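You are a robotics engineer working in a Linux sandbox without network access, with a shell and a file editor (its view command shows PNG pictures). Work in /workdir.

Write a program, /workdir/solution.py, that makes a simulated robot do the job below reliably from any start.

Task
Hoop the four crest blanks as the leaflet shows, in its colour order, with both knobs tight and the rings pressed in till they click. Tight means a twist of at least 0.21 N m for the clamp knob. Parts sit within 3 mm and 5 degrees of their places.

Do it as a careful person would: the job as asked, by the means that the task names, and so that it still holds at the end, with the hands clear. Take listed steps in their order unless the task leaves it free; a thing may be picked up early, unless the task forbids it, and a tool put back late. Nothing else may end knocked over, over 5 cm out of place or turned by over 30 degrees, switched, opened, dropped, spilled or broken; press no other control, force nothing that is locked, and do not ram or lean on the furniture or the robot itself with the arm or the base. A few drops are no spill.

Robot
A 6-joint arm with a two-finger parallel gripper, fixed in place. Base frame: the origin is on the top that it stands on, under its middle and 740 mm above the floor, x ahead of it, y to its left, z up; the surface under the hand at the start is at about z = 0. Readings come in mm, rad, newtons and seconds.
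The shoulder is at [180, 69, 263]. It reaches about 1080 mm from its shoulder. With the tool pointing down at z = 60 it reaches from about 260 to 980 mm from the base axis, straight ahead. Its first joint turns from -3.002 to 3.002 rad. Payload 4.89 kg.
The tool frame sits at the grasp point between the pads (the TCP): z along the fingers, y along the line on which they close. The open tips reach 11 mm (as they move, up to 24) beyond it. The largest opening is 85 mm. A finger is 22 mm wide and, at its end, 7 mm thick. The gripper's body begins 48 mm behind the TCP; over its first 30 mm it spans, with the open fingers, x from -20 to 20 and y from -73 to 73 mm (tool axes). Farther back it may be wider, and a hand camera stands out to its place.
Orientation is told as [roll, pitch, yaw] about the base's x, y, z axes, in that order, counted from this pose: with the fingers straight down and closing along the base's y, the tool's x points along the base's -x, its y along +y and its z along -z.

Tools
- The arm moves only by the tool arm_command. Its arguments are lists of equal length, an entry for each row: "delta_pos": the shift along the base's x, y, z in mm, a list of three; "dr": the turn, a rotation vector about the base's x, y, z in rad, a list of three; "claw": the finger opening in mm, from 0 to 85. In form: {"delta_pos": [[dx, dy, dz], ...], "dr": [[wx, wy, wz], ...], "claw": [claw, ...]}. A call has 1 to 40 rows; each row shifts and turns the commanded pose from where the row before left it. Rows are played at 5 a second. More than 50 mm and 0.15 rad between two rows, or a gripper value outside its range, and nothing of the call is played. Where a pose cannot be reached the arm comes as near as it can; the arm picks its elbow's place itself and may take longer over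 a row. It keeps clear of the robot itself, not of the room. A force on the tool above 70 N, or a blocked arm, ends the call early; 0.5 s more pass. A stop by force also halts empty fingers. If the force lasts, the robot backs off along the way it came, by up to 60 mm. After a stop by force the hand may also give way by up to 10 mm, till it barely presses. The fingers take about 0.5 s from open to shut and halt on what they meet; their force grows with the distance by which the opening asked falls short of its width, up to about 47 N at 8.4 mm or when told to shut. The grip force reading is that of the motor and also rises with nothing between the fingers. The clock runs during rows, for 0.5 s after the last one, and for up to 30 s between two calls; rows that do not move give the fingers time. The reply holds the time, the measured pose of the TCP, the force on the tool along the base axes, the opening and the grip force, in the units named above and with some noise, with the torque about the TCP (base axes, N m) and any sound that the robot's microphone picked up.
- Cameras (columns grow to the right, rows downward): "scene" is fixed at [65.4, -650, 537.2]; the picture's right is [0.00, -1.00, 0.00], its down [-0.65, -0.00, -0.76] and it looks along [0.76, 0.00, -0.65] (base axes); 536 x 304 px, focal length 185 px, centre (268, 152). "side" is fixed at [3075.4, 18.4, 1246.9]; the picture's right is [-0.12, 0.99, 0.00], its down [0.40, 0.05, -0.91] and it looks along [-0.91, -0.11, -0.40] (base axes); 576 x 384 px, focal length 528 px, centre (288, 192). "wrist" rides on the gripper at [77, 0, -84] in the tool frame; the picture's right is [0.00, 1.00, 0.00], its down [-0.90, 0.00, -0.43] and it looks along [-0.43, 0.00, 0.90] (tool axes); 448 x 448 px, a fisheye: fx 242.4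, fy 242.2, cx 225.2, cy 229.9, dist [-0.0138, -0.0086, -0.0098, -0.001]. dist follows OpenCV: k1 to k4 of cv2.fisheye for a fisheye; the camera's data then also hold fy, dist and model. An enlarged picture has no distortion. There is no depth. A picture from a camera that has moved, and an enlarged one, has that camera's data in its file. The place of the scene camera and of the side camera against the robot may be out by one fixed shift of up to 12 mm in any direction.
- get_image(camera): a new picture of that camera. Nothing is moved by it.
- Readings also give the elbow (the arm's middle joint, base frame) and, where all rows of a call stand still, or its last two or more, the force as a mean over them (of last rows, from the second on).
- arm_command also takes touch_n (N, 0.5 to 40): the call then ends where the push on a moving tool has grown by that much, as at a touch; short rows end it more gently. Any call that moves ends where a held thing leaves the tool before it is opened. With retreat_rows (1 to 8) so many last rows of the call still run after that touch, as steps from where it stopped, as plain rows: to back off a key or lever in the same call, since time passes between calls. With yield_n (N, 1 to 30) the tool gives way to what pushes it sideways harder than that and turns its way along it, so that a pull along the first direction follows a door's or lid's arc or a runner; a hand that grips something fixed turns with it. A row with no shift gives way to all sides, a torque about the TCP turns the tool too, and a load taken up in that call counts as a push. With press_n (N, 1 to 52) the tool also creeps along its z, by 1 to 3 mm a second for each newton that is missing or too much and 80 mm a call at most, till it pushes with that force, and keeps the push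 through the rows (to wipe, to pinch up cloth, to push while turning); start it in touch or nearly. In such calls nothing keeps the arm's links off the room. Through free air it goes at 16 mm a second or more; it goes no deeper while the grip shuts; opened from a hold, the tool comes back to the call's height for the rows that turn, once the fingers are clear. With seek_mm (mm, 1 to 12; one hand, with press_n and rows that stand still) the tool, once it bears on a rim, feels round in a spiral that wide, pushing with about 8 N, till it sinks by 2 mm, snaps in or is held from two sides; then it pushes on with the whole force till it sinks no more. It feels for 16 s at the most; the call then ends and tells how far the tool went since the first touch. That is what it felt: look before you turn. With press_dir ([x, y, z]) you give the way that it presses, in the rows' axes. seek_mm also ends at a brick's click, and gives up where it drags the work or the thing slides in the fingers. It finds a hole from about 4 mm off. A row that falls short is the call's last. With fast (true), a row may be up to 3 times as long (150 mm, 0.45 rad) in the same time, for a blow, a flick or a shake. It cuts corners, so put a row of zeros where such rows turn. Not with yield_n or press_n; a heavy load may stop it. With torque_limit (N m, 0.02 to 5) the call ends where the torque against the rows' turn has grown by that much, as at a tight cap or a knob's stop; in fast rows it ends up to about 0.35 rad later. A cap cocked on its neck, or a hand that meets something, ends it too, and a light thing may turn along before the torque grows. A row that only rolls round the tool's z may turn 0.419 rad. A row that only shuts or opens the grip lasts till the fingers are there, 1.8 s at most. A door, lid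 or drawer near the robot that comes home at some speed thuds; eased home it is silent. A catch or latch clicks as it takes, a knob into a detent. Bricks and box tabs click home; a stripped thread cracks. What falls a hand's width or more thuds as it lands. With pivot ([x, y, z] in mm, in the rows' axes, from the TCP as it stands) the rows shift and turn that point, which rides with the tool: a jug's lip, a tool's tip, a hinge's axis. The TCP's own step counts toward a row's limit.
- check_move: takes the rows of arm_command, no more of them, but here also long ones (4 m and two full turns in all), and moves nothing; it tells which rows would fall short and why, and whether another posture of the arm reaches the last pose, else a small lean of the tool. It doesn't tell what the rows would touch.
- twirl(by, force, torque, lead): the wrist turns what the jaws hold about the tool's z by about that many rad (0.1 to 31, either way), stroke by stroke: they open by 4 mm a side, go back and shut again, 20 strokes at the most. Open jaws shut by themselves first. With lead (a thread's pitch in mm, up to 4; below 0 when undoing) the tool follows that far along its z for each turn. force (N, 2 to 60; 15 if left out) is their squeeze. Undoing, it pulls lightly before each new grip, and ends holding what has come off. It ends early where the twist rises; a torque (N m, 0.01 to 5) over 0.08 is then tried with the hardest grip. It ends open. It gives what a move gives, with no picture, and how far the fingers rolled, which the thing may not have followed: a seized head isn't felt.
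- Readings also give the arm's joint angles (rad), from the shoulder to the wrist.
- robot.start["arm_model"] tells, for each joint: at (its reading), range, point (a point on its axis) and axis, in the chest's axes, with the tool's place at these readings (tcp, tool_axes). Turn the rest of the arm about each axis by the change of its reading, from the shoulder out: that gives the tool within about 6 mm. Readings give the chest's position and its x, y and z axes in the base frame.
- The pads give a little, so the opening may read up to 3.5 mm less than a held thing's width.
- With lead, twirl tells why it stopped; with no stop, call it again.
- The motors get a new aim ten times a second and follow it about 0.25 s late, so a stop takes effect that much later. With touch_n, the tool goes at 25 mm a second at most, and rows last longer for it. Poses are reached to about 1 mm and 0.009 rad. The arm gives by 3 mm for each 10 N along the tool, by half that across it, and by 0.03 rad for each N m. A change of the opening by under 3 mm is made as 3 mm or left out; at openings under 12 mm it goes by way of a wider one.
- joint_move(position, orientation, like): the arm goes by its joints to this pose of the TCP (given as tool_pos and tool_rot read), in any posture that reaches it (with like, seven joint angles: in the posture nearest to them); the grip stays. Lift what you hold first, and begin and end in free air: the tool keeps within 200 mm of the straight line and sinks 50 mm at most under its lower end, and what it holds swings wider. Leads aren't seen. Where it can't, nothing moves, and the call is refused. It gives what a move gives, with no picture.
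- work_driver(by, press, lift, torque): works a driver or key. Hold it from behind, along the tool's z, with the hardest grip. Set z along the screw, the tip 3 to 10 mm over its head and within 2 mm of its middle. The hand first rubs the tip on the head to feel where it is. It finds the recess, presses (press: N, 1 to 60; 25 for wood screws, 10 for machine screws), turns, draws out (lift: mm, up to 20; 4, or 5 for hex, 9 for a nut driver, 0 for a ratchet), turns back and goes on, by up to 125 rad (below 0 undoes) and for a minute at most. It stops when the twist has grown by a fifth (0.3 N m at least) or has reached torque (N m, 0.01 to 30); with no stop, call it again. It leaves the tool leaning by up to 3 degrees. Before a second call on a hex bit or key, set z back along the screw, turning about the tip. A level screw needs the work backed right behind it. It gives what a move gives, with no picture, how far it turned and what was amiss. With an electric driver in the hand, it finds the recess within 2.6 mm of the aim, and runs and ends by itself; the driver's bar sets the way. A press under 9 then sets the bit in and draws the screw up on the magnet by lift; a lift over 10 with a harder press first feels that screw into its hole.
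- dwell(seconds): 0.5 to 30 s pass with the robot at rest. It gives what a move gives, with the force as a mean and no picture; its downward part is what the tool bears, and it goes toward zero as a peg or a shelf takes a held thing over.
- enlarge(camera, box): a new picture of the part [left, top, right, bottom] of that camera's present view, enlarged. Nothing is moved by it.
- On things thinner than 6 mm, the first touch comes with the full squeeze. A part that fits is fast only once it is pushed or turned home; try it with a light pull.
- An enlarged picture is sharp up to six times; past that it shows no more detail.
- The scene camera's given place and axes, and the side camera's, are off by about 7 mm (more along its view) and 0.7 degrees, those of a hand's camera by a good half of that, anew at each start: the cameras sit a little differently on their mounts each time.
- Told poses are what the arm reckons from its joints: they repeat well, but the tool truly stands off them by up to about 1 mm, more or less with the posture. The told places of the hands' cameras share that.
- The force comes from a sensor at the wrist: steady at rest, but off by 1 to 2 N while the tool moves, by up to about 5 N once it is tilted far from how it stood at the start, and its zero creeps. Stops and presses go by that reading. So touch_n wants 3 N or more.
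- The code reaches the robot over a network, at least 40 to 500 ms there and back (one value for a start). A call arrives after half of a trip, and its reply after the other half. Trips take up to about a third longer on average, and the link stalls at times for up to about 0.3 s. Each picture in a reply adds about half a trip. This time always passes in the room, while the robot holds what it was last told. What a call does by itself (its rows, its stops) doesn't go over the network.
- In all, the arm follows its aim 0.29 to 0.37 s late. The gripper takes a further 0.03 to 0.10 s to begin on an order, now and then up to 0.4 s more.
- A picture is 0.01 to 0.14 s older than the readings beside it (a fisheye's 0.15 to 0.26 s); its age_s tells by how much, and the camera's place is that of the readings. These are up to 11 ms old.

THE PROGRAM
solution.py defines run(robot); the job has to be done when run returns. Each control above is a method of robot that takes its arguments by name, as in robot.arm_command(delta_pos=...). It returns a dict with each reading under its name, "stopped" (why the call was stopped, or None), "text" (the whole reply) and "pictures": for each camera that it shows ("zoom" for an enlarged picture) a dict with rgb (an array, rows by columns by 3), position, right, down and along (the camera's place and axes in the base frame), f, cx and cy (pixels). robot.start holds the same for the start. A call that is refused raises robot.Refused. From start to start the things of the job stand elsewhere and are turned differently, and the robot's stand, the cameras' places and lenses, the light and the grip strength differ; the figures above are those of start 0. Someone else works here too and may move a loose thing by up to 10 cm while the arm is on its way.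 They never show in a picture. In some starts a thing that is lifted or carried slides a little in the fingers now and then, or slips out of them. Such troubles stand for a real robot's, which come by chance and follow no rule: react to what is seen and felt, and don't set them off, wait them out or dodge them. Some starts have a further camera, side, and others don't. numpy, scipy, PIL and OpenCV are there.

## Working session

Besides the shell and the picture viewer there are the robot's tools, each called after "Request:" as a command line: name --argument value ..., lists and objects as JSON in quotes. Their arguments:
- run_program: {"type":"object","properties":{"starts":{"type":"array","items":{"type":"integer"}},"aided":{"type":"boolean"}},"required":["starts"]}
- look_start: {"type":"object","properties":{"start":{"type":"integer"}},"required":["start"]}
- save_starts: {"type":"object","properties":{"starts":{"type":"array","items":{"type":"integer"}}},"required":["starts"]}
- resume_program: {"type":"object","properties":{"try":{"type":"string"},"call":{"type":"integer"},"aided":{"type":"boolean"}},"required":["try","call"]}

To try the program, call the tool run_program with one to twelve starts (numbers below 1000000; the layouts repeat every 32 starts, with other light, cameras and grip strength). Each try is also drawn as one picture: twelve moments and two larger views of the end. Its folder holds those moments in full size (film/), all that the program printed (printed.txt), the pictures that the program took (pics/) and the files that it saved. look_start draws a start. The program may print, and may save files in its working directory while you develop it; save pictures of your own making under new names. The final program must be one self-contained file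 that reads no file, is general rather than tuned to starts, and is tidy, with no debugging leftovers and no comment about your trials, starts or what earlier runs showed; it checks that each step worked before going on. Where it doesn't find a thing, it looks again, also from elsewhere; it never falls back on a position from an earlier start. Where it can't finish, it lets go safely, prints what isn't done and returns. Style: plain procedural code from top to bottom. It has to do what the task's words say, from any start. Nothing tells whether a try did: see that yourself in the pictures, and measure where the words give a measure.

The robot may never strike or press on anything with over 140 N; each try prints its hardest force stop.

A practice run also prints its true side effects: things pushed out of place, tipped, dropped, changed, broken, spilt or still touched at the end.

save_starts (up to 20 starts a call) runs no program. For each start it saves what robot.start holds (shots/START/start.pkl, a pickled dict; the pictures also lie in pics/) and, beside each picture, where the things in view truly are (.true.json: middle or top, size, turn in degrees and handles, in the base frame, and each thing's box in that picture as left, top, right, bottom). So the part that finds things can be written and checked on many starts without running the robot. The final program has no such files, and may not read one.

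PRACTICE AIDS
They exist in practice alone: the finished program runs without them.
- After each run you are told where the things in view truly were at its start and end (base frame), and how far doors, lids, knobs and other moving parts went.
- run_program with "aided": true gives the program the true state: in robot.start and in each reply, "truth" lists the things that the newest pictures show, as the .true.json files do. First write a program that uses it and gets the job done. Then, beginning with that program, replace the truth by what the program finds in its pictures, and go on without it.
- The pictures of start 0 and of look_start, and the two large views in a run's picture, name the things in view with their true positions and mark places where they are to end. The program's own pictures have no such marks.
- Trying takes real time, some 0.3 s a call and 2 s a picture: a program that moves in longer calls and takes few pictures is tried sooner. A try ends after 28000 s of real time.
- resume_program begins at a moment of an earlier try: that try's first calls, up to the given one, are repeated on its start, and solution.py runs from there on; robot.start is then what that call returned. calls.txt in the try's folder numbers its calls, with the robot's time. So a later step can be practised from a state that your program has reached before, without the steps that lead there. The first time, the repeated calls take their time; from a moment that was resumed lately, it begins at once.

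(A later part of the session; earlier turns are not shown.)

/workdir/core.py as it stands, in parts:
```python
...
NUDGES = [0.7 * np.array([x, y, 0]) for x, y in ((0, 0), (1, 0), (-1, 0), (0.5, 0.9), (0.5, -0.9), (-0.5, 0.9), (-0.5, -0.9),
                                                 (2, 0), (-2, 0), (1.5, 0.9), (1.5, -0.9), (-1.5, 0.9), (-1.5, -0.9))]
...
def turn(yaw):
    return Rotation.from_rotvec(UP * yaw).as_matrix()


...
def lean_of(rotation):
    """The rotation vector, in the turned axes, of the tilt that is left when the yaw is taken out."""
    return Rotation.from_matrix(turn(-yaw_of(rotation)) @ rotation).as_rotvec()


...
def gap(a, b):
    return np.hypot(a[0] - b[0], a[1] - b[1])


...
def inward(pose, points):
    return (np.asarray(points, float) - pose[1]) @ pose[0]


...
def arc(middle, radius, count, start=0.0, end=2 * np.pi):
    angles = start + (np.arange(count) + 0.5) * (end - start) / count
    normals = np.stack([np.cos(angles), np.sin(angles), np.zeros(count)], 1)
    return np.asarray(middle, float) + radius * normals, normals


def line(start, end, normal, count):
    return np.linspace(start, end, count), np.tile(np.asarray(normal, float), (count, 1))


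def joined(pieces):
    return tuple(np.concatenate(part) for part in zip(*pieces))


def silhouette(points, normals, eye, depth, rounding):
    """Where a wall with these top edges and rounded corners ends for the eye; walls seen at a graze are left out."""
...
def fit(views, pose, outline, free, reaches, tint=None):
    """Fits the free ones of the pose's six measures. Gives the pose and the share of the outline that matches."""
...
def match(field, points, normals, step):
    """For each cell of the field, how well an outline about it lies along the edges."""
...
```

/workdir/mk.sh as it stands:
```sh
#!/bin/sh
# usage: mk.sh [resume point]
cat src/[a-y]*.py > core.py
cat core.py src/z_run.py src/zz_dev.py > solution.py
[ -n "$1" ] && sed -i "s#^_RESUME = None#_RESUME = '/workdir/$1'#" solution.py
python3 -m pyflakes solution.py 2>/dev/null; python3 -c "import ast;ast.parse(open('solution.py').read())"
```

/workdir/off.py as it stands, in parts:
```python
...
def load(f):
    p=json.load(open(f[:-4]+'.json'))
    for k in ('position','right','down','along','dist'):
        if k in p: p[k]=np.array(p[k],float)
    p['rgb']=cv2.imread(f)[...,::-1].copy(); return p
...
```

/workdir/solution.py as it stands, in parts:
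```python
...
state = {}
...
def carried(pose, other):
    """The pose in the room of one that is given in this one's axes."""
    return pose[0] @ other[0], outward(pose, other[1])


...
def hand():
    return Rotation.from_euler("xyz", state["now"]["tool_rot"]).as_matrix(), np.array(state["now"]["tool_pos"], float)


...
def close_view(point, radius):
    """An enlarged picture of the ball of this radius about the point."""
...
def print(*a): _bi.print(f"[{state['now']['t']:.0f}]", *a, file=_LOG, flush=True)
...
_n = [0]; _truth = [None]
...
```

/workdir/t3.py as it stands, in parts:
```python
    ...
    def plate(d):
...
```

```bash
cd /workdir && awk '/STEP backing 4/,/STEP blank 1/' runs/030_start67/log.txt | grep -v "stock\|settled\|tilted: off" | cut -c1-150 | head -75
```

```text
[633] STEP backing 4 205
[639]   measure backing score 0.86 share 1.00 contrast 0.83 [ 236.03 -157.81   21.73] [-0.01  0.   -0.  ]
[639]   take backing [ 236.12 -158.04   21.  ] bedded False swing 0.15 lean [ 0.    0.25 -0.  ]
[644]   grip: touched False top up the fingers [3.71 0.18 2.77]
[653]   measure backing score 0.73 share 0.89 contrast 0.80 [ 650.24 -272.85   51.91] [-0.03 -0.01  0.  ]
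[653]   in hand: moved [-0.54  0.14  0.28] axis [-0.03  0.   -0.01] TRUTH backing disc [ 0.18 -0.01  0.56] tilt 1
[661]   lowered: off [-0.1 -0.9] underside 25.86
[662]   measure backing score 0.72 share 0.88 contrast 0.79 [ 651.14 -273.2    52.07] [-0.02 -0.01 -0.  ]
[662]   in hand: moved [-0.29 -0.16  0.46] axis [-0.02  0.   -0.01] TRUTH backing disc [ 0.56 -0.95  0.61] tilt 1
[668]   lowered: off [ 0.67 -0.04] underside 27.58
[670]   measure backing score 0.73 share 0.92 contrast 0.79 [ 650.62 -274.22   52.15] [-0.04 -0.01 -0.  ]
[670]   in hand: moved [-0.    0.12  0.17] axis [-0.03  0.   -0.01] TRUTH backing disc [0.4  0.34 0.11] tilt 1
[678]   lowered: off [ 0.72 -0.56] underside 26.38
[679]   measure backing score 0.73 share 0.88 contrast 0.80 [ 650.33 -272.87   52.53] [-0.03 -0.   -0.  ]
[679]   in hand: moved [-0.06  0.32 -0.06] axis [-0.03  0.01 -0.01] TRUTH backing disc [ 0.72  0.19 -0.4 ] tilt 1
[685]   lowered: off [-0.29 -0.08] underside 27.03
[687]   measure backing score 0.71 share 0.94 contrast 0.80 [ 650.98 -273.33   52.42] [-0.04 -0.01  0.  ]
[687]   in hand: moved [-0.14 -0.19 -0.07] axis [-0.04  0.   -0.01] TRUTH backing disc [ 0.94 -0.87 -0.23] tilt 1
[693]   lowered: off [ 0.32 -0.25] underside 27.17
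[695]   measure backing score 0.72 share 0.92 contrast 0.79 [ 651.09 -273.94   52.69] [-0.03 -0.01  0.  ]
[695]   in hand: moved [ 0.28 -0.07  0.3 ] axis [-0.03  0.   -0.01] TRUTH backing disc [ 1.34 -0.14 -0.14] tilt 1
[701]   lowered: off [ 0.74 -0.05] underside 26.79
[702]   measure backing score 0.73 share 0.87 contrast 0.79 [ 650.51 -274.07   52.92] [-0.04 -0.01  0.  ]
[702]   in hand: moved [-0.15  0.16  0.28] axis [-0.03  0.01 -0.01] TRUTH backing disc [ 0.55  0.23 -0.49] tilt 1
[708]   lowered: off [-0.25  0.14] underside 27.24
[710]   measure backing score 0.70 share 0.92 contrast 0.79 [ 651.05 -274.02   52.89] [-0.04 -0.01 -0.  ]
[710]   in hand: moved [-0.28 -0.11 -0.14] axis [-0.04  0.   -0.01] TRUTH backing disc [ 0.85 -1.09 -0.77] tilt 1
[716]   lowered: off [0.25 0.11] underside 27.38
[719]   measure backing score 0.71 share 0.97 contrast 0.80 [ 651.35 -274.08   53.84] [-0.05 -0.01  0.  ]
[719]   in hand: moved [ 0.12 -0.1   0.2 ] axis [-0.05  0.01 -0.01] TRUTH backing disc [ 0.96 -0.02 -0.45] tilt 2
[726]   lowered: off [ 0.4  -0.43] underside 26.35
[728]   measure backing score 0.67 share 0.97 contrast 0.80 [ 650.43 -273.65   52.51] [-0.  0. -0.]
[728]   in hand: moved [ 0.21 -0.02 -0.37] axis [-0. -0. -0.] TRUTH backing disc [ 0.9  -0.35 -0.68] tilt 1
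[733]   lowered: off [-0.43  0.28] underside 27.97
[735]   measure backing score 0.67 share 0.93 contrast 0.79 [ 651.44 -273.73   53.08] [-0.02 -0.    0.  ]
[735]   in hand: moved [-0.09  0.28  0.25] axis [-0.02 -0.   -0.01] TRUTH backing disc [0.47 0.01 0.33] tilt 1
[742]   lowered: off [ 0.34 -0.5 ] underside 27.48
[744]   measure backing score 0.65 share 0.97 contrast 0.80 [ 650.66 -274.08   53.14] [-0.1  -0.03 -0.  ]
[744]   in hand: moved [-0.07 -0.05 -0.23] axis [-0.09  0.01 -0.03] TRUTH backing disc [ 0.3   0.03 -0.26] tilt 4
[750]   lowered: off [ 0.63 -0.02] underside 25.87
[752]   measure backing score 0.66 share 0.85 contrast 0.79 [ 650.71 -273.71   53.85] [ 0.02 -0.    0.  ]
[752]   in hand: moved [-0.3   0.1   0.45] axis [ 0.01 -0.03  0.01] TRUTH backing disc [ 0.3  -0.17 -0.22] tilt 2
[758]   lowered: off [0.73 0.61] underside 25.52
[758] TROUBLE fill_socket ('backing', 3) the backing does not go into its socket
[810]   measure backing score 0.22 share 0.31 contrast 0.30 [  77.19 -177.73   28.55] [ 0.19 -0.01 -0.  ]
[810]   measure backing score 0.17 share 0.29 contrast 0.24 [ 233.   -197.44   15.69] [-0.1   0.31  0.  ]
[810]   measure backing score 0.18 share 0.30 contrast 0.30 [  55.37 -164.97   24.44] [-0.16  0.27  0.  ]
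[810]   measure backing score 0.17 share 0.20 contrast 0.19 [ 208.58 -226.07   41.62] [-0.08 -0.07  0.  ]
[810]   measure backing score 0.24 share 0.23 contrast 0.30 [ 258.3  -271.41   35.26] [ 0.07 -0.1  -0.  ]
[810]   measure backing score 0.20 share 0.23 contrast 0.22 [ 202.34 -181.43   36.21] [0.04 0.16 0.  ]
[810]   measure backing score 0.22 share 0.31 contrast 0.34 [  76.41 -171.06   32.45] [-0.16  0.22  0.  ]
[810]   measure backing score 0.15 share 0.38 contrast 0.23 [ 142.03 -135.67   47.46] [ 0.02 -0.07  0.  ]
[810]   measure backing score 0.14 share 0.31 contrast 0.20 [ 109.8  -180.31   21.01] [-0.01 -0.04  0.  ]
[810]   measure backing score 0.28 share 0.29 contrast 0.28 [ 253.95 -245.3    33.92] [ 0.6   0.05 -0.  ]
[810]   measure backing score 0.34 share 0.32 contrast 0.32 [ 221.72 -222.39   -9.76] [ 0.05 -0.11  0.  ]
[810]   measure backing score 0.82 share 0.71 contrast 0.74 [ 237.03 -160.82   24.66] [0.02 0.02 0.  ]
[810]   found near backing [ 237.03 -160.82   24.66] 0.03
[829]   measure backing score 0.82 share 1.00 contrast 0.83 [ 234.76 -158.57   22.08] [-0.01  0.   -0.  ]
[833]   take backing [ 235.04 -158.81   21.  ] bedded False swing 0.6 lean [ 0.    0.25 -0.  ]
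[837]   grip: touched False top up the fingers [3.33 0.13 2.68]
[846]   measure backing score 0.71 share 0.88 contrast 0.77 [ 651.54 -273.62   51.97] [-0.02 -0.02  0.  ]
[846]   in hand: moved [-0.15  0.55 -0.07] axis [-0.03 -0.   -0.01] TRUTH backing disc [0.29 0.17 0.07] tilt 0
[852]   lowered: off [ 0.69 -0.3 ] underside 26.24
[853]   measure backing score 0.70 share 0.92 contrast 0.78 [ 650.08 -273.38   52.64] [-0.02 -0.03 -0.  ]
[853]   in hand: moved [-0.58 -0.06  0.29] axis [-0.04 -0.01 -0.01] TRUTH backing disc [ 0.47 -0.68 -0.1 ] tilt 1
[860]   lowered: off [0.49 0.16] underside 27.93
[862]   measure backing score 0.66 share 0.88 contrast 0.79 [ 650.72 -273.82   52.82] [-0.   -0.01 -0.  ]
[862]   in hand: moved [ 0.11 -0.21  0.05] axis [0. 0. 0.] TRUTH backing disc [ 0.33 -0.4   0.3 ] tilt 1
[868]   lowered: off [ 0.23 -0.13] underside 26.58
[870]   measure backing score 0.67 share 0.86 contrast 0.80 [ 650.96 -274.2    52.27] [ 0. -0. -0.]
[870]   in hand: moved [ 0.01 -0.06  0.39] axis [-0.  0. -0.] TRUTH backing disc [ 0.12 -0.85  0.14] tilt 2
[876]   lowered: off [-0.18 -0.21] underside 26.34
[878]   measure backing score 0.67 share 0.92 contrast 0.80 [ 650.99 -273.33   52.47] [-0. -0.  0.]
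[878]   in hand: moved [ 0.02  0.07 -0.27] axis [-0.01  0.   -0.  ] TRUTH backing disc [ 1.12 -0.59 -0.44] tilt 1
[884]   lowered: off [-0.16  0.13] underside 26.57
```

```bash
cd /workdir && for s in 64:1 69:4 68:3; do echo "=== $s"; awk "/STEP backing ${s#*:}/{f=1;print;next} /STEP/{f=0} f" runs/030_start${s%:*}/log.txt | grep "take\|grip\|in hand\|lowered\|TROUB" | cut -c1-130 | head -22; done; grep "STEP\|drawing" runs/030_start66/log.txt | head -12; grep "^13[2-5] \|^5[6-9] " runs/030_start66/calls.log | cut -c1-170
```

```text
=== 64:1
[516]   take backing [ 240.86 -170.9    21.  ] bedded False swing -0.0 lean [ 0.   0.2 -0. ]
[521]   grip: touched False top up the fingers [ 3.32 -0.19  3.21]
[530]   in hand: moved [1.01 0.7  0.29] axis [-0.02 -0.03 -0.  ] TRUTH backing disc [-0.3   0.39  0.65] tilt 2
[535]   lowered: off [-0.31  0.22] underside 27.65
[537]   in hand: moved [-0.06 -0.11  0.05] axis [-0.02 -0.04 -0.01] TRUTH backing disc [-1.38 -0.06  0.62] tilt 1
[543]   lowered: off [ 0.06 -0.11] underside 26.45
[544]   in hand: moved [-0.01 -0.06 -0.05] axis [-0. -0. -0.] TRUTH backing disc [-1.35 -0.93 -0.38] tilt 2
[550]   lowered: off [-0.04 -0.71] underside 26.84
[552]   in hand: moved [-0.26  0.01  0.19] axis [-0.  0. -0.] TRUTH backing disc [-0.96 -0.34  0.15] tilt 2
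[559]   lowered: off [ 0.47 -0.71] underside 26.77
[561]   in hand: moved [0.55 0.13 0.2 ] axis [-0.01  0.   -0.  ] TRUTH backing disc [-1.07 -0.45 -0.01] tilt 2
[567]   lowered: off [-0.07 -0.28] underside 28.04
[568]   in hand: moved [-0.67 -0.01 -0.31] axis [-0.01  0.01 -0.  ] TRUTH backing disc [-1.75 -0.73  0.08] tilt 2
[574]   lowered: off [-0.27 -0.16] underside 27.06
[576]   in hand: moved [ 0.4   0.1  -0.12] axis [-0.01  0.01 -0.  ] TRUTH backing disc [-1.03 -0.18 -0.09] tilt 2
[581]   lowered: off [0.15 0.19] underside 27.53
[583]   in hand: moved [ 0.1  -0.13 -0.15] axis [-0.01  0.   -0.  ] TRUTH backing disc [-1.98 -0.84  0.56] tilt 2
[588]   lowered: off [ 0.39 -0.23] underside 26.84
[590]   in hand: moved [-0.3  0.4  0.6] axis [-0.02 -0.   -0.  ] TRUTH backing disc [-1.6   0.05  0.82] tilt 2
[598]   lowered: off [ 0.16 -0.39] underside 26.96
[599]   in hand: moved [ 0.23 -0.4  -0.31] axis [-0.03  0.   -0.01] TRUTH backing disc [-1.06 -1.35  0.02] tilt 2
[606]   lowered: off [0.19 0.06] underside 26.66
=== 69:4
[543]   take backing [456.03 714.47  21.  ] bedded False swing 0.45 lean [-0.   0.2 -0. ]
[547]   grip: touched False top up the fingers [3.03 0.51 2.95]
[555]   in hand: moved [ 0.58 -0.95 -0.09] axis [-0.03  0.   -0.01] TRUTH backing disc [ 0.56 -0.45  0.93] tilt 1
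[560]   lowered: off [0.03 0.84] underside 27.16
[562]   in hand: moved [-0.2   0.06 -0.22] axis [-0.03  0.   -0.01] TRUTH backing disc [-0.53 -0.    0.56] tilt 1
[568]   lowered: off [-0.05  0.51] underside 27.21
[569]   in hand: moved [ 0.06 -0.03  0.03] axis [-0.03  0.01 -0.01] TRUTH backing disc [-0.1  -0.27  1.  ] tilt 1
[575]   lowered: off [ 0.13 -0.2 ] underside 28.3
[576]   in hand: moved [ 0.01  0.21 -0.11] axis [-0.03  0.01 -0.01] TRUTH backing disc [ 0.47 -0.17  1.21] tilt 1
[580]   lowered: off [-0.28 -0.57] underside 26.87
[582]   in hand: moved [ 0.31  0.24 -0.44] axis [-0.03  0.   -0.01] TRUTH backing disc [ 0.63 -0.23  1.09] tilt 1
[586]   lowered: off [-0.36  0.13] underside 27.02
[588]   in hand: moved [-0.02 -0.29  0.05] axis [-0.03  0.01 -0.01] TRUTH backing disc [ 0.32 -0.39  0.97] tilt 1
[592]   lowered: off [-0.06 -0.27] underside 27.43
[594]   in hand: moved [-0.23 -0.16  0.23] axis [-0.03  0.01 -0.01] TRUTH backing disc [-0.03 -0.24  1.28] tilt 1
[598]   lowered: off [0.12 0.17] underside 27.27
[600]   in hand: moved [0.12 0.08 0.07] axis [-0.03  0.01 -0.01] TRUTH backing disc [-0.07  0.2   1.13] tilt 1
[604]   lowered: off [0.   0.09] underside 26.5
[606]   in hand: moved [ 0.14 -0.09 -0.21] axis [-0.03  0.01 -0.01] TRUTH backing disc [-0.22 -0.31  1.1 ] tilt 1
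[611]   lowered: off [-0.18 -0.15] underside 27.57
[613]   in hand: moved [-0.03  0.23  0.05] axis [-0.03  0.01 -0.01] TRUTH backing disc [-0.05  0.37  1.05] tilt 1
[617]   lowered: off [1.03 0.36] underside 25.8
=== 68:3
[534]   take backing [ 362.97 -902.09   21.  ] bedded False swing 0.0 lean [-0.  -0.2  0. ]
[538]   grip: touched False top up the fingers [-2.03  0.14  2.85]
[546]   in hand: moved [0.17 0.41 0.27] axis [ 0.   -0.01 -0.  ] TRUTH backing disc [-0.35 -0.84 -0.13] tilt 1
[551]   lowered: off [ 0.45 -0.7 ] underside 27.54
[552]   in hand: moved [-0.18  0.24  0.2 ] axis [ 0.   -0.01 -0.  ] TRUTH backing disc [-0.33 -0.88  0.5 ] tilt 1
[558]   lowered: off [ 0.2  -0.21] underside 27.25
[560]   in hand: moved [ 0.1   0.   -0.35] axis [ 0.   -0.01 -0.  ] TRUTH backing disc [-0.79 -1.22  0.1 ] tilt 1
[565]   lowered: off [ 0.2  -0.39] underside 27.17
[566]   in hand: moved [-0.08 -0.29  0.15] axis [ 0.   -0.01 -0.  ] TRUTH backing disc [-0.53 -0.94  0.53] tilt 0
[572]   lowered: off [-0.11 -0.06] underside 27.05
[573]   in hand: moved [0.1  0.07 0.39] axis [ 0.   -0.01 -0.  ] TRUTH backing disc [ 0.38 -1.03  0.27] tilt 0
[578]   lowered: off [-0.29 -0.26] underside 27.93
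[579]   in hand: moved [-0.39  0.11  0.05] axis [ 0.   -0.01 -0.  ] TRUTH backing disc [-0.46 -0.4  -0.41] tilt 0
[584]   lowered: off [ 0.24 -0.22] underside 26.75
[586]   in hand: moved [ 0.22  0.07 -0.09] axis [ 0.   -0.01 -0.  ] TRUTH backing disc [ 0.21 -0.88 -0.7 ] tilt 1
[592]   lowered: off [0.51 0.67] underside 25.99
[594]   in hand: moved [-0.31 -0.25 -0.04] axis [ 0.01 -0.01 -0.  ] TRUTH backing disc [-0.08 -0.85 -0.32] tilt 1
[599]   lowered: off [-0.35  0.06] underside 27.46
[600]   in hand: moved [0.12 0.08 0.29] axis [ 0.01 -0.01 -0.  ] TRUTH backing disc [-0.53 -0.9   0.26] tilt 1
[606]   lowered: off [ 0.36 -0.33] underside 22.42
[0] STEP finding the plate and reading the leaflet 0
[54] drawing [154.71 266.23  59.  ] 78 [ 0.   -2.29  0.8  -1.54] [0.79 0.38 0.78 0.3 ] 0.66 -0.03 0.75
[54] STEP frame 30
[102] STEP knob 1 56
[297] STEP knob 2 91
[488] STEP finding the sockets 124
[496] STEP backing 1 132
[534] STEP backing 2 153
[583] STEP backing 3 181
[618] STEP backing 4 201
[664] STEP blank 1 229
[705] STEP blank 2 251
56 enlarge {'camera': 'wrist', 'box': [97, 143, 238, 284]} 
57 check_move {} every row is in reach
58 107.5 arm_c  [-36.6, -260.0, -50.0] 41.5 > [510.3, -172.3, 76.0] [0.002, -0.105, 0.108] F [-0.22, -0.2, -0.13] Tz -0.01 w 41.2 0.1 
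59 enlarge {'camera': 'wrist', 'box': [149, 161, 304, 316]} 
132 enlarge {'camera': 'wrist', 'box': [159, 174, 294, 309]} 
133 check_move {} every row is in reach
134 500.6 arm_c  [-202.1, -315.7, 0.0] 54.0 > [418.3, -155.4, 74.6] [0.0, 0.051, -0.904] F [-0.56, -0.42, 0.18] Tz -0.02 w 54.0 0.0 
135 502.4 arm_c  [-99.1, 43.0, 0.0] 54.0 > [319.4, -112.1, 75.1] [0.0, 0.051, -0.902] F [-0.39, -0.51, 0.23] Tz 0.0 w 54.0 0.0 
```

```bash
cd /workdir && ./mk.sh runs/030_start67/point_205.pkl && cat >> solution.py <<'E'

_lower = lower_onto
_count = [0]
def lower_onto(place, nudge, rim, sink, force):
    z = _lower(place, nudge, rim, sink, force)
    top = carried(hand(), state["held"]["pose"])
    v = close_view(top[1], 40)
    t = min((t for t in _truth[0] if 'centre' in t and 'backing' in t['name']), key=lambda t: np.linalg.norm(np.array(t['centre']) - top[1]))
    print("TOUCH call", _n[0], "nudge", nudge[:2], "mine-place", (top[1] - place) @ state["plate"][0], "truth", t, state["now"]["ft_force"], state["now"]["ft_torque"])
    _count[0] += 1
    if _count[0] == 5: raise ValueError("end")
    return z
E
cat show.py; python3 - <<'E'
import pickle,numpy as np
np.set_printoptions(suppress=True,precision=2)
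d=pickle.load(open('/workdir/runs/030_start67/point_205.pkl','rb'))
print(d['state']['sockets'], d['state']['plate'])
E
grep "STEP\|in hand" runs/030_start67/log.txt | cut -c1-130 | awk '/STEP/{n=0} {if(n<3)print; n++}' | sed -n 8,60p
```

```text
import pickle,sys,numpy as np,cv2
d=pickle.load(open(f'runs/{sys.argv[1]}/dump.pkl','rb'))
want=[int(a) for a in sys.argv[2:]]
ims=[]
for v in d['views']:
    if v['call'] in want:
        im=cv2.resize(v['rgb'][...,::-1],(448,448)).copy(); cv2.putText(im,str(v['call']),(5,20),0,.7,(0,0,255),2); ims.append(im)
n=min(4,len(ims))
while len(ims)%n: ims.append(ims[0]*0)
cv2.imwrite('v/a.png',np.vstack([np.hstack(ims[i:i+n]) for i in range(0,len(ims),n)]))
[array([ 447.18, -274.63,   17.  ]), array([ 515.18, -274.43,   17.  ]), array([ 583.18, -274.23,   17.  ]), array([ 651.18, -274.03,   17.  ])] (array([[ 1., -0.,  0.],
       [ 0.,  1.,  0.],
       [ 0.,  0.,  1.]]), array([ 549.55, -274.64,    0.  ]))
[500] STEP finding the sockets 128
[509] STEP backing 1 136
[529]   in hand: moved [-0.33  0.15  0.62] axis [-0.01  0.01 -0.  ] TRUTH backing disc [-0.22 -0.13  0.4 ] tilt 1
[548] STEP backing 2 157
[568]   in hand: moved [-0.28 -0.27 -0.23] axis [-0.03 -0.   -0.  ] TRUTH backing disc [ 0.09 -0.88 -0.2 ] tilt 1
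[587] STEP backing 3 178
[603]   in hand: moved [-0.69 -0.17  0.74] axis [-0.01 -0.01 -0.  ] TRUTH backing disc [-0.07 -0.2  -0.2 ] tilt 0
[613]   in hand: moved [ 0.15 -0.    0.11] axis [-0.01 -0.   -0.  ] TRUTH backing disc [ 0.35 -0.48 -0.77] tilt 0
[633] STEP backing 4 205
[653]   in hand: moved [-0.54  0.14  0.28] axis [-0.03  0.   -0.01] TRUTH backing disc [ 0.18 -0.01  0.56] tilt 1
[662]   in hand: moved [-0.29 -0.16  0.46] axis [-0.02  0.   -0.01] TRUTH backing disc [ 0.56 -0.95  0.61] tilt 1
[1086] STEP blank 1 476
[1105]   in hand: moved [0.31 0.28 0.48] axis [ 0.02 -0.02 -0.  ] TRUTH crest blank [0.54 0.24 0.7 ] tilt 1
[1124] STEP blank 2 497
[1142]   in hand: moved [-0.38  0.86  0.59] axis [ 0.02 -0.03 -0.  ] TRUTH crest blank [ 0.29  0.28 -0.1 ] tilt 1
[1161] STEP blank 3 518
[1180]   in hand: moved [ 0.76  0.73 -0.32] axis [ 0.01 -0.01 -0.  ] TRUTH crest blank [ 0.84 -0.2   0.41] tilt 0
[1199] STEP blank 4 539
[1217]   in hand: moved [ 0.87  0.36 -0.33] axis [ 0.01 -0.02 -0.  ] TRUTH crest blank [ 1.39  0.43 -0.42] tilt 1
[1236] STEP ring 1 560
[1252]   in hand: moved [ 0.45  0.11 -1.13] axis [-0.01 -0.   -0.  ] TRUTH hoop ring [ 0.28  0.04 -0.4 ] tilt 0
[1281] STEP ring 2 586
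[1296]   in hand: moved [ 0.75  0.53 -0.44] axis [-0.01  0.   -0.  ] TRUTH hoop ring [0.3  0.63 0.4 ] tilt 0
[1324] STEP ring 3 612
[1340]   in hand: moved [ 0.98  0.68 -0.53] axis [-0. -0.  0.] TRUTH hoop ring [ 0.72  0.34 -0.3 ] tilt 0
[1368] STEP ring 4 638
[1382]   in hand: moved [ 0.89  0.5  -0.95] axis [-0.01 -0.   -0.  ] TRUTH hoop ring [ 0.84  0.39 -0.3 ] tilt 0
```

Request:
resume_program --try "030_start67" --call 205 --aided true

```text
start 67: the program ran to its end; ended at 714 s after 54 calls; force stops 0; side effects: none; picture: runs/031_start67/film.png
truly, at the start (base frame, mm): crest frame middle [556.0, -147.0, 19.0], turned 164.0 degrees; backing disc middle [236.0, -383.0, 20.0], turned 0.0 degrees; crest blank middle [904.0, -233.0, 21.0], turned -18.0 degrees; backing disc middle [236.0, -308.0, 20.0], turned 0.0 degrees; crest blank middle [857.0, -376.0, 21.0], turned -18.0 degrees; backing disc middle [236.0, -233.0, 20.0], turned 0.0 degrees; crest blank middle [928.0, -162.0, 21.0], turned -18.0 degrees; backing disc middle [237.0, -158.0, 20.0], turned 0.0 degrees; crest blank middle [881.0, -304.0, 21.0], turned -18.0 degrees; clamp knob middle [311.0, -189.0, 11.0], turned 24.0 degrees; clamp knob middle [471.0, -354.0, 11.0], turned -12.0 degrees; hoop ring middle [681.0, -442.0, 7.0], turned 154.0 degrees; hoop ring middle [333.0, -345.0, 7.0], turned -47.0 degrees; hoop ring middle [580.0, -436.0, 7.0], turned 3.0 degrees; hoop ring middle [772.0, -421.0, 7.0], turned 11.0 degrees; hooping leaflet middle [665.0, 98.0, 133.0], turned 0.0 degrees
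truly, at the end (base frame, mm): crest frame middle [549.0, -275.0, 20.0], turned 0.0 degrees; backing disc middle [584.0, -275.0, 18.0], turned 83.0 degrees; crest blank middle [904.0, -233.0, 21.0], turned -18.0 degrees; backing disc middle [448.0, -276.0, 18.0], turned 82.0 degrees; crest blank middle [857.0, -376.0, 21.0], turned -18.0 degrees; backing disc middle [516.0, -274.0, 18.0], turned 80.0 degrees; crest blank middle [928.0, -162.0, 21.0], turned -18.0 degrees; backing disc middle [235.0, -159.0, 20.0], turned -1.0 degrees; crest blank middle [881.0, -304.0, 21.0], turned -18.0 degrees; clamp knob middle [382.0, -263.0, 28.0], turned 48.0 degrees; clamp knob middle [718.0, -263.0, 28.0], turned 28.0 degrees; hoop ring middle [681.0, -442.0, 7.0], turned 154.0 degrees; hoop ring middle [333.0, -345.0, 7.0], turned -47.0 degrees; hoop ring middle [580.0, -436.0, 7.0], turned 3.0 degrees; hoop ring middle [772.0, -421.0, 7.0], turned 11.0 degrees; backing board middle [236.0, -271.0, 10.0], turned 0.0 degrees
```

```bash
cd /workdir && grep "TOUCH\|lowered\|in hand" runs/031_start67/log.txt | cut -c1-330; python3 - <<'E'
import pickle,re,numpy as np,cv2
calls=[int(m) for m in re.findall(r'TOUCH call (\d+)',open('runs/031_start67/log.txt').read())]
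d=pickle.load(open('runs/031_start67/dump.pkl','rb'))
ims=[cv2.resize(v['rgb'][...,::-1],(640,640),interpolation=cv2.INTER_CUBIC) for v in d['views'] if v['call'] in calls[:4]]
cv2.imwrite('v/a.png',np.vstack([np.hstack(ims[:2]),np.hstack(ims[2:4])]))
E
```

```text
[653]   in hand: moved [-0.21  0.41  0.68] axis [-0.03  0.02 -0.01] TRUTH backing disc [ 0.25 -0.27  0.06] tilt 1
[659]   lowered: off [ 0.09 -0.27] underside 26.81
[659] TOUCH call 221 nudge [0. 0.] mine-place [ 0.07 -0.28 11.81] truth {'name': 'backing disc', 'centre': [652.0, -275.0, 28.0], 'size': [44.0, 44.0, 2.0], 'yaw': 67.0, 'tilt': 1, 'foot_top_z': [26.0, 29.0]} [0.5, 0.4, 0.3] [-0.06, 0.03, -0.01]
[661]   in hand: moved [-0.66 -0.49  0.03] axis [-0.03  0.02 -0.01] TRUTH backing disc [-0.27 -0.87  0.33] tilt 1
[669]   lowered: off [0.39 0.08] underside 26.57
[669] TOUCH call 229 nudge [0.7 0. ] mine-place [ 1.07  0.05 11.57] truth {'name': 'backing disc', 'centre': [653.0, -274.0, 28.0], 'size': [44.0, 44.0, 2.0], 'yaw': 68.0, 'tilt': 2, 'foot_top_z': [26.0, 30.0]} [0.4, 0.4, 1.3] [-0.03, 0.01, -0.01]
[671]   in hand: moved [0.22 0.11 0.33] axis [-0.05  0.02 -0.02] TRUTH backing disc [ 0.59 -0.79  0.06] tilt 2
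[677]   lowered: off [ 0.47 -0.5 ] underside 27.52
[677] TOUCH call 236 nudge [-0.7  0. ] mine-place [-0.28 -0.52 12.52] truth {'name': 'backing disc', 'centre': [651.0, -275.0, 28.0], 'size': [44.0, 44.0, 2.0], 'yaw': 67.0, 'tilt': 0, 'foot_top_z': [27.0, 29.0]} [0.7, -0.3, 1.1] [-0.09, 0.01, 0.03]
[679]   in hand: moved [-0.09  0.21 -0.02] axis [0. 0. 0.] TRUTH backing disc [ 0.14 -0.19 -0.13] tilt 2
[687]   lowered: off [ 0.56 -0.28] underside 27.14
[687] TOUCH call 244 nudge [0.35 0.63] mine-place [ 0.87  0.35 12.14] truth {'name': 'backing disc', 'centre': [653.0, -274.0, 28.0], 'size': [44.0, 44.0, 2.0], 'yaw': 67.0, 'tilt': 1, 'foot_top_z': [26.0, 29.0]} [0.7, 0.3, 1.1] [-0.07, 0.05, 0.02]
[689]   in hand: moved [ 0.38 -0.22 -0.26] axis [-0.01  0.   -0.  ] TRUTH backing disc [ 0.58 -1.   -0.22] tilt 1
[695]   lowered: off [0.48 0.19] underside 26.82
[695] TOUCH call 251 nudge [ 0.35 -0.63] mine-place [ 0.78 -0.39 11.82] truth {'name': 'backing disc', 'centre': [652.0, -275.0, 28.0], 'size': [44.0, 44.0, 2.0], 'yaw': 68.0, 'tilt': 2, 'foot_top_z': [26.0, 30.0]} [0.6, 0.5, 0.8] [0.01, 0.02, -0.02]
```

View /workdir/v/a.png

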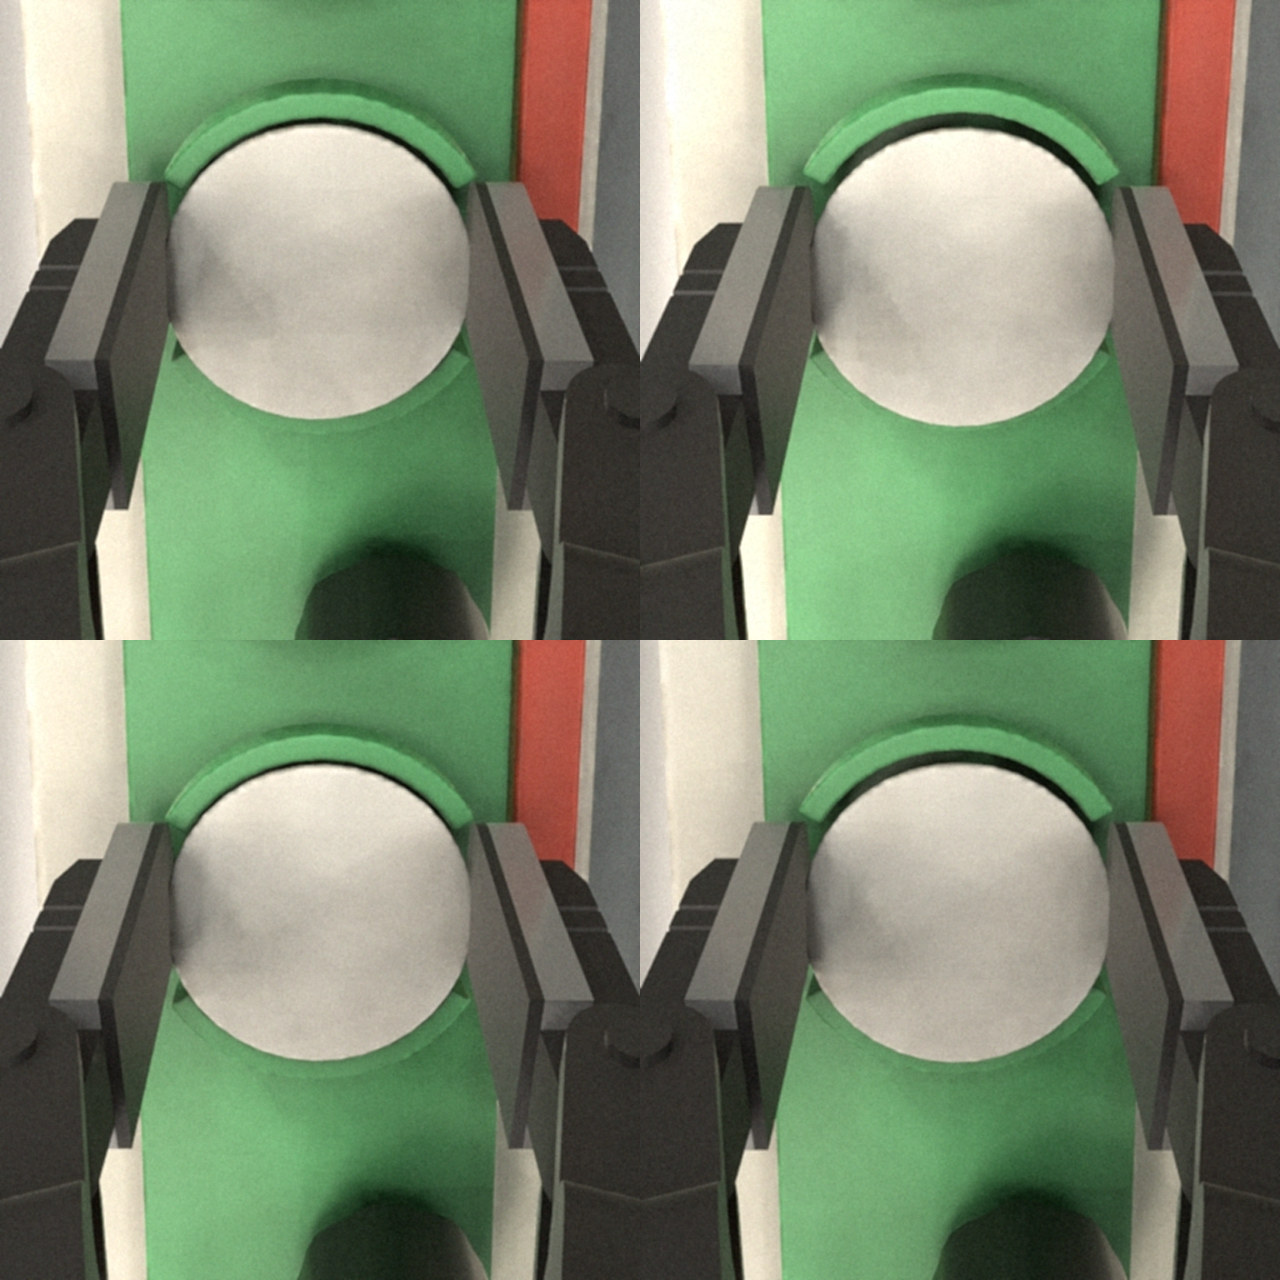

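```bash
cd /workdir && cat > t30.py <<'E'
import pickle,re,sys,numpy as np,cv2
import core
from core import *
np.set_printoptions(suppress=True,precision=2,linewidth=200)
run=sys.argv[1]
d=pickle.load(open(f'runs/{run}/dump.pkl','rb'))
core.state.update(d['state'])
S=d['state']; plate=S['plate']
def collar_outline(eye):
    side=np.sign(eye[0]); a=0 if side>0 else np.pi
    return joined([arc([0,0,10],26.0,50,a-0.9,a+0.9)])
def both(eye):
    side=np.sign(eye[0]); a=0 if side>0 else np.pi
    return joined([arc([0,0,10],26.0,50,a-0.9,a+0.9),arc([0,0,10],22.7,50,a-0.9,a+0.9)])
def inner(eye):
    side=np.sign(eye[0]); a=0 if side>0 else np.pi
    return joined([arc([0,0,10],22.7,50,a-0.9,a+0.9)])
def sides(eye):
    s=[line([-35,y,0],[35,y,0],[0,np.sign(y),0],60) for y in (-29,29)]
    return joined([silhouette(*x,eye,5,0.) for x in s])
for v in d['views']:
    hp=v['hand'][1]
    k=np.argmin([gap(hp,s) for s in S['sockets']]); place=S['sockets'][k]
    if gap(hp,place)>12 or v.get('dist') is not None: continue
    g=(plate[0],place)
    out=[]
    for o,free,t in ((collar_outline,(0,1),None),(inner,(0,1),None),(sides,(1,),greenness)):
        p,sh=fit([v],g,o,free,(1.2,0.8,0.6),t); out+= [inward(g,p[1])[:2], round(sh,2)]
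    print(v['call'],k,'z',hp[2].round(1),'lean',lean_of(v['hand'][0])[1].round(2),*out)
E
python3 t30.py 031_start67; python3 t30.py 030_start67 | awk '$1<215 || $1>470'
```

```text
217 3 z 68.9 lean 0.25 [0.07 0.06] 0.9 [ 0.29 -0.05] 0.96 [0.   0.24] 0.55
221 3 z 45.4 lean 0.24 [0.05 0.04] 0.92 [0.82 0.2 ] 0.72 [-0.    0.04] 0.76
224 3 z 69.2 lean 0.25 [-0.16 -0.23] 0.94 [ 0.03 -0.27] 0.94 [ 0. -0.] 0.53
229 3 z 45.0 lean 0.24 [-0.08 -0.14] 0.9 [ 0.15 -0.4 ] 1.0 [ 0.   -0.19] 0.81
232 3 z 69.5 lean 0.25 [ 0.06 -0.1 ] 0.9 [ 0.29 -0.15] 0.98 [-0.    0.09] 0.53
236 3 z 45.6 lean 0.28 [-0.1  -0.14] 0.96 [ 0.73 -0.35] 1.0 [ 0.   -0.18] 0.84
239 3 z 69.2 lean 0.3 [-0.03 -0.01] 0.9 [ 0.2 -0.1] 0.94 [-0.    0.18] 0.56
244 3 z 45.2 lean 0.28 [-0.12  0.09] 0.94 [ 0.06 -0.12] 1.0 [0.   0.13] 0.78
247 3 z 69.4 lean 0.3 [ 0.1  -0.12] 0.9 [ 0.33 -0.28] 1.0 [ 0. -0.] 0.58
251 3 z 45.1 lean 0.28 [-0.12 -0.04] 0.94 [1.04 0.54] 0.52 [-0.   -0.01] 0.62
130 0 z 75.2 lean 0.0 [-0.22  0.09] 1.0 [-0.07 -0.15] 1.0 [0.   0.11] 0.98
132 1 z 74.9 lean 0.0 [-0.23  0.13] 1.0 [-0.08 -0.09] 0.98 [0.   0.18] 0.92
134 2 z 74.9 lean 0.0 [-0.21  0.03] 1.0 [-0.12 -0.22] 0.96 [0.   0.07] 0.69
136 3 z 75.2 lean 0.0 [-0.52  0.09] 1.0 [-0.46 -0.2 ] 0.98 [0.   0.14] 0.58
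148 0 z 66.6 lean 0.0 [-0.23 -0.03] 0.94 [-0.04 -0.34] 0.96 [-0.   -0.05] 1.0
169 1 z 66.3 lean 0.01 [-0.42 -0.12] 1.0 [-0.14 -0.32] 0.96 [0.   0.03] 0.85
188 2 z 66.8 lean 0.0 [-0.42 -0.08] 0.96 [-0.21 -0.19] 0.92 [0.   0.06] 0.58
195 2 z 67.0 lean 0.0 [-0.34 -0.01] 0.94 [-0.16 -0.24] 0.94 [-0.    0.07] 0.6
488 0 z 65.8 lean 0.0 [-0.44 -0.04] 0.92 [-0.38 -0.11] 0.96 [ 0.   -0.15] 0.98
509 1 z 66.8 lean -0.01 [-0.39 -0.14] 0.98 [-0.27  0.03] 0.96 [ 0.   -0.02] 0.84
530 2 z 66.4 lean 0.01 [-0.28  0.15] 0.92 [-0.21  0.29] 0.94 [-0.    0.24] 0.57
551 3 z 66.3 lean -0.01 [-0.31  0.08] 0.94 [-0.21  0.07] 0.92 [-0.   0.1] 0.57
570 0 z 72.3 lean 0.01 [-0.38 -0.02] 0.92 [-0.05 -0.08] 1.0 [0.   0.08] 0.5
596 1 z 72.5 lean 0.01 [-0.21 -0.11] 0.92 [ 0.09 -0.17] 1.0 [ 0.   -0.03] 0.44
622 2 z 72.2 lean -0.01 [-0.42 -0.16] 0.96 [-0.15 -0.15] 1.0 [-0.   -0.02] 0.31
648 3 z 74.0 lean -0.0 [-0.2   0.05] 0.94 [ 0.06 -0.06] 1.0 [0.   0.73] 0.28
```

```bash
cd /workdir && cat > t31.py <<'E'
import re,sys,numpy as np
from core import NUDGES,turn
np.set_printoptions(suppress=True,precision=2,linewidth=200)
for d in sys.argv[2:]:
    calls=[]
    for l in open(d+'/calls.log'):
        m=re.match(r'(\d+) ([\d.]+) arm_c.*> \[(.*?)\] \[(.*?)\]',l)
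        if m: calls.append((float(m.group(2)),np.array(eval(m.group(3))),np.array(eval(m.group(4)))))
    ts=np.array([c[0] for c in calls]); step=None; k=0; rows=[]
    def flush():
        if rows and sys.argv[1] in step and len(rows)>int(sys.argv[1]=='x'):
            print(d[5:],step,'lean %.2f'%rows[0][3],' '.join(f"({x:.1f},{y:.1f}){'*' if ok else ''}" for x,y,ok,_ in (rows if len(rows)<10 else rows[:3]+rows[-1:])), len(rows))
    for l in open(d+'/log.txt'):
        m=re.search(r'STEP (\w+ ?\d?)',l)
        if m: flush(); step=m.group(1); rows=[]
        if ' take ' in l: k=0
        m=re.search(r'tilted: off \[(.*)\]',l)
        if m: pre=np.array([*map(float,m.group(1).split()),0])
        m=re.match(r'\[(\d+)\].*lowered: off \[(.*)\] underside ([\d.]+)',l)
        if m and 'knob' not in step:
            c=calls[np.argmin(abs(ts-float(m.group(1))))]
            off=np.array([*map(float,m.group(2).split()),0])@turn(c[2][2])+NUDGES[k%13]; k+=1
            rows.append((off[0],off[1],float(m.group(3))<25.3,-c[2][1]))
    flush()
E
python3 t31.py backing runs/030_start*
```

```text
030_start46 backing 1 lean -0.03 (0.2,-0.6) (1.0,-0.0) (-0.7,0.1)* 3
030_start46 backing 2 lean 0.01 (0.2,0.4)* 1
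030_start46 backing 3 lean 0.01 (-0.3,-0.4)* 1
030_start46 backing 4 lean -0.22 (-0.1,-0.4) (0.4,-0.3) (-0.8,-0.3)* 3
030_start64 backing 1 lean -0.18 (-0.3,0.2) (0.8,-0.1) (-0.7,-0.7) (0.6,-0.2)* 18
030_start64 backing 2 lean 0.02 (0.4,-0.3)* 1
030_start64 backing 3 lean 0.03 (0.1,-0.2)* 1
030_start64 backing 4 lean -0.01 (0.0,-0.2)* 1
030_start65 backing 1 lean 0.03 (-0.0,-0.2)* 1
030_start65 backing 2 lean 0.05 (-0.1,-0.2)* 1
030_start65 backing 3 lean -0.07 (0.2,-0.0)* 1
030_start65 backing 4 lean 0.03 (0.1,-0.5)* 1
030_start66 backing 1 lean -0.05 (0.2,-0.3)* 1
030_start66 backing 2 lean -0.00 (-0.3,-0.0) (0.7,-0.0)* 2
030_start66 backing 3 lean -0.00 (0.2,-0.9)* 1
030_start66 backing 4 lean -0.33 (0.0,-0.2) (0.7,-0.1)* 2
030_start67 backing 1 lean -0.01 (0.2,-0.4)* 1
030_start67 backing 2 lean 0.02 (-0.2,-0.1)* 1
030_start67 backing 3 lean 0.03 (0.5,-0.3) (0.2,0.1)* 2
030_start67 backing 4 lean -0.26 (-0.1,-0.9) (1.4,-0.0) (0.0,-0.6) (0.6,-0.3)* 31
030_start68 backing 1 lean 0.03 (-0.2,0.0)* 1
030_start68 backing 2 lean 0.01 (0.2,0.1)* 1
030_start68 backing 3 lean 0.18 (0.7,0.4) (0.9,0.2) (-0.3,0.2) (0.4,0.5) (0.6,-0.9) (-0.1,0.9) (-1.0,-0.1) (1.3,-0.4) (-1.1,0.4)* 9
030_start68 backing 4 lean 0.34 (0.1,0.0) (0.7,0.3) (-0.3,-0.2) (0.5,0.8) (0.4,-0.4) (-0.1,1.3) (-0.3,-0.2)* 7
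030_start69 backing 1 lean -0.02 (0.6,0.2)* 1
030_start69 backing 2 lean -0.02 (0.1,-0.1)* 1
030_start69 backing 3 lean 0.07 (0.6,0.5)* 1
030_start69 backing 4 lean -0.23 (0.6,0.6) (1.0,0.4) (-0.8,-0.2) (0.8,-0.2)* 23
030_start70 backing 1 lean -0.02 (-0.1,-0.3) (0.5,-0.3) (-0.4,0.0)* 3
030_start70 backing 2 lean 0.02 (-0.2,-0.4)* 1
030_start70 backing 3 lean -0.01 (0.3,-0.2) (0.8,0.3) (-0.8,0.2)* 3
030_start70 backing 4 lean -0.01 (-0.5,-0.1) (0.7,-0.0) (-0.5,0.2)* 3
```

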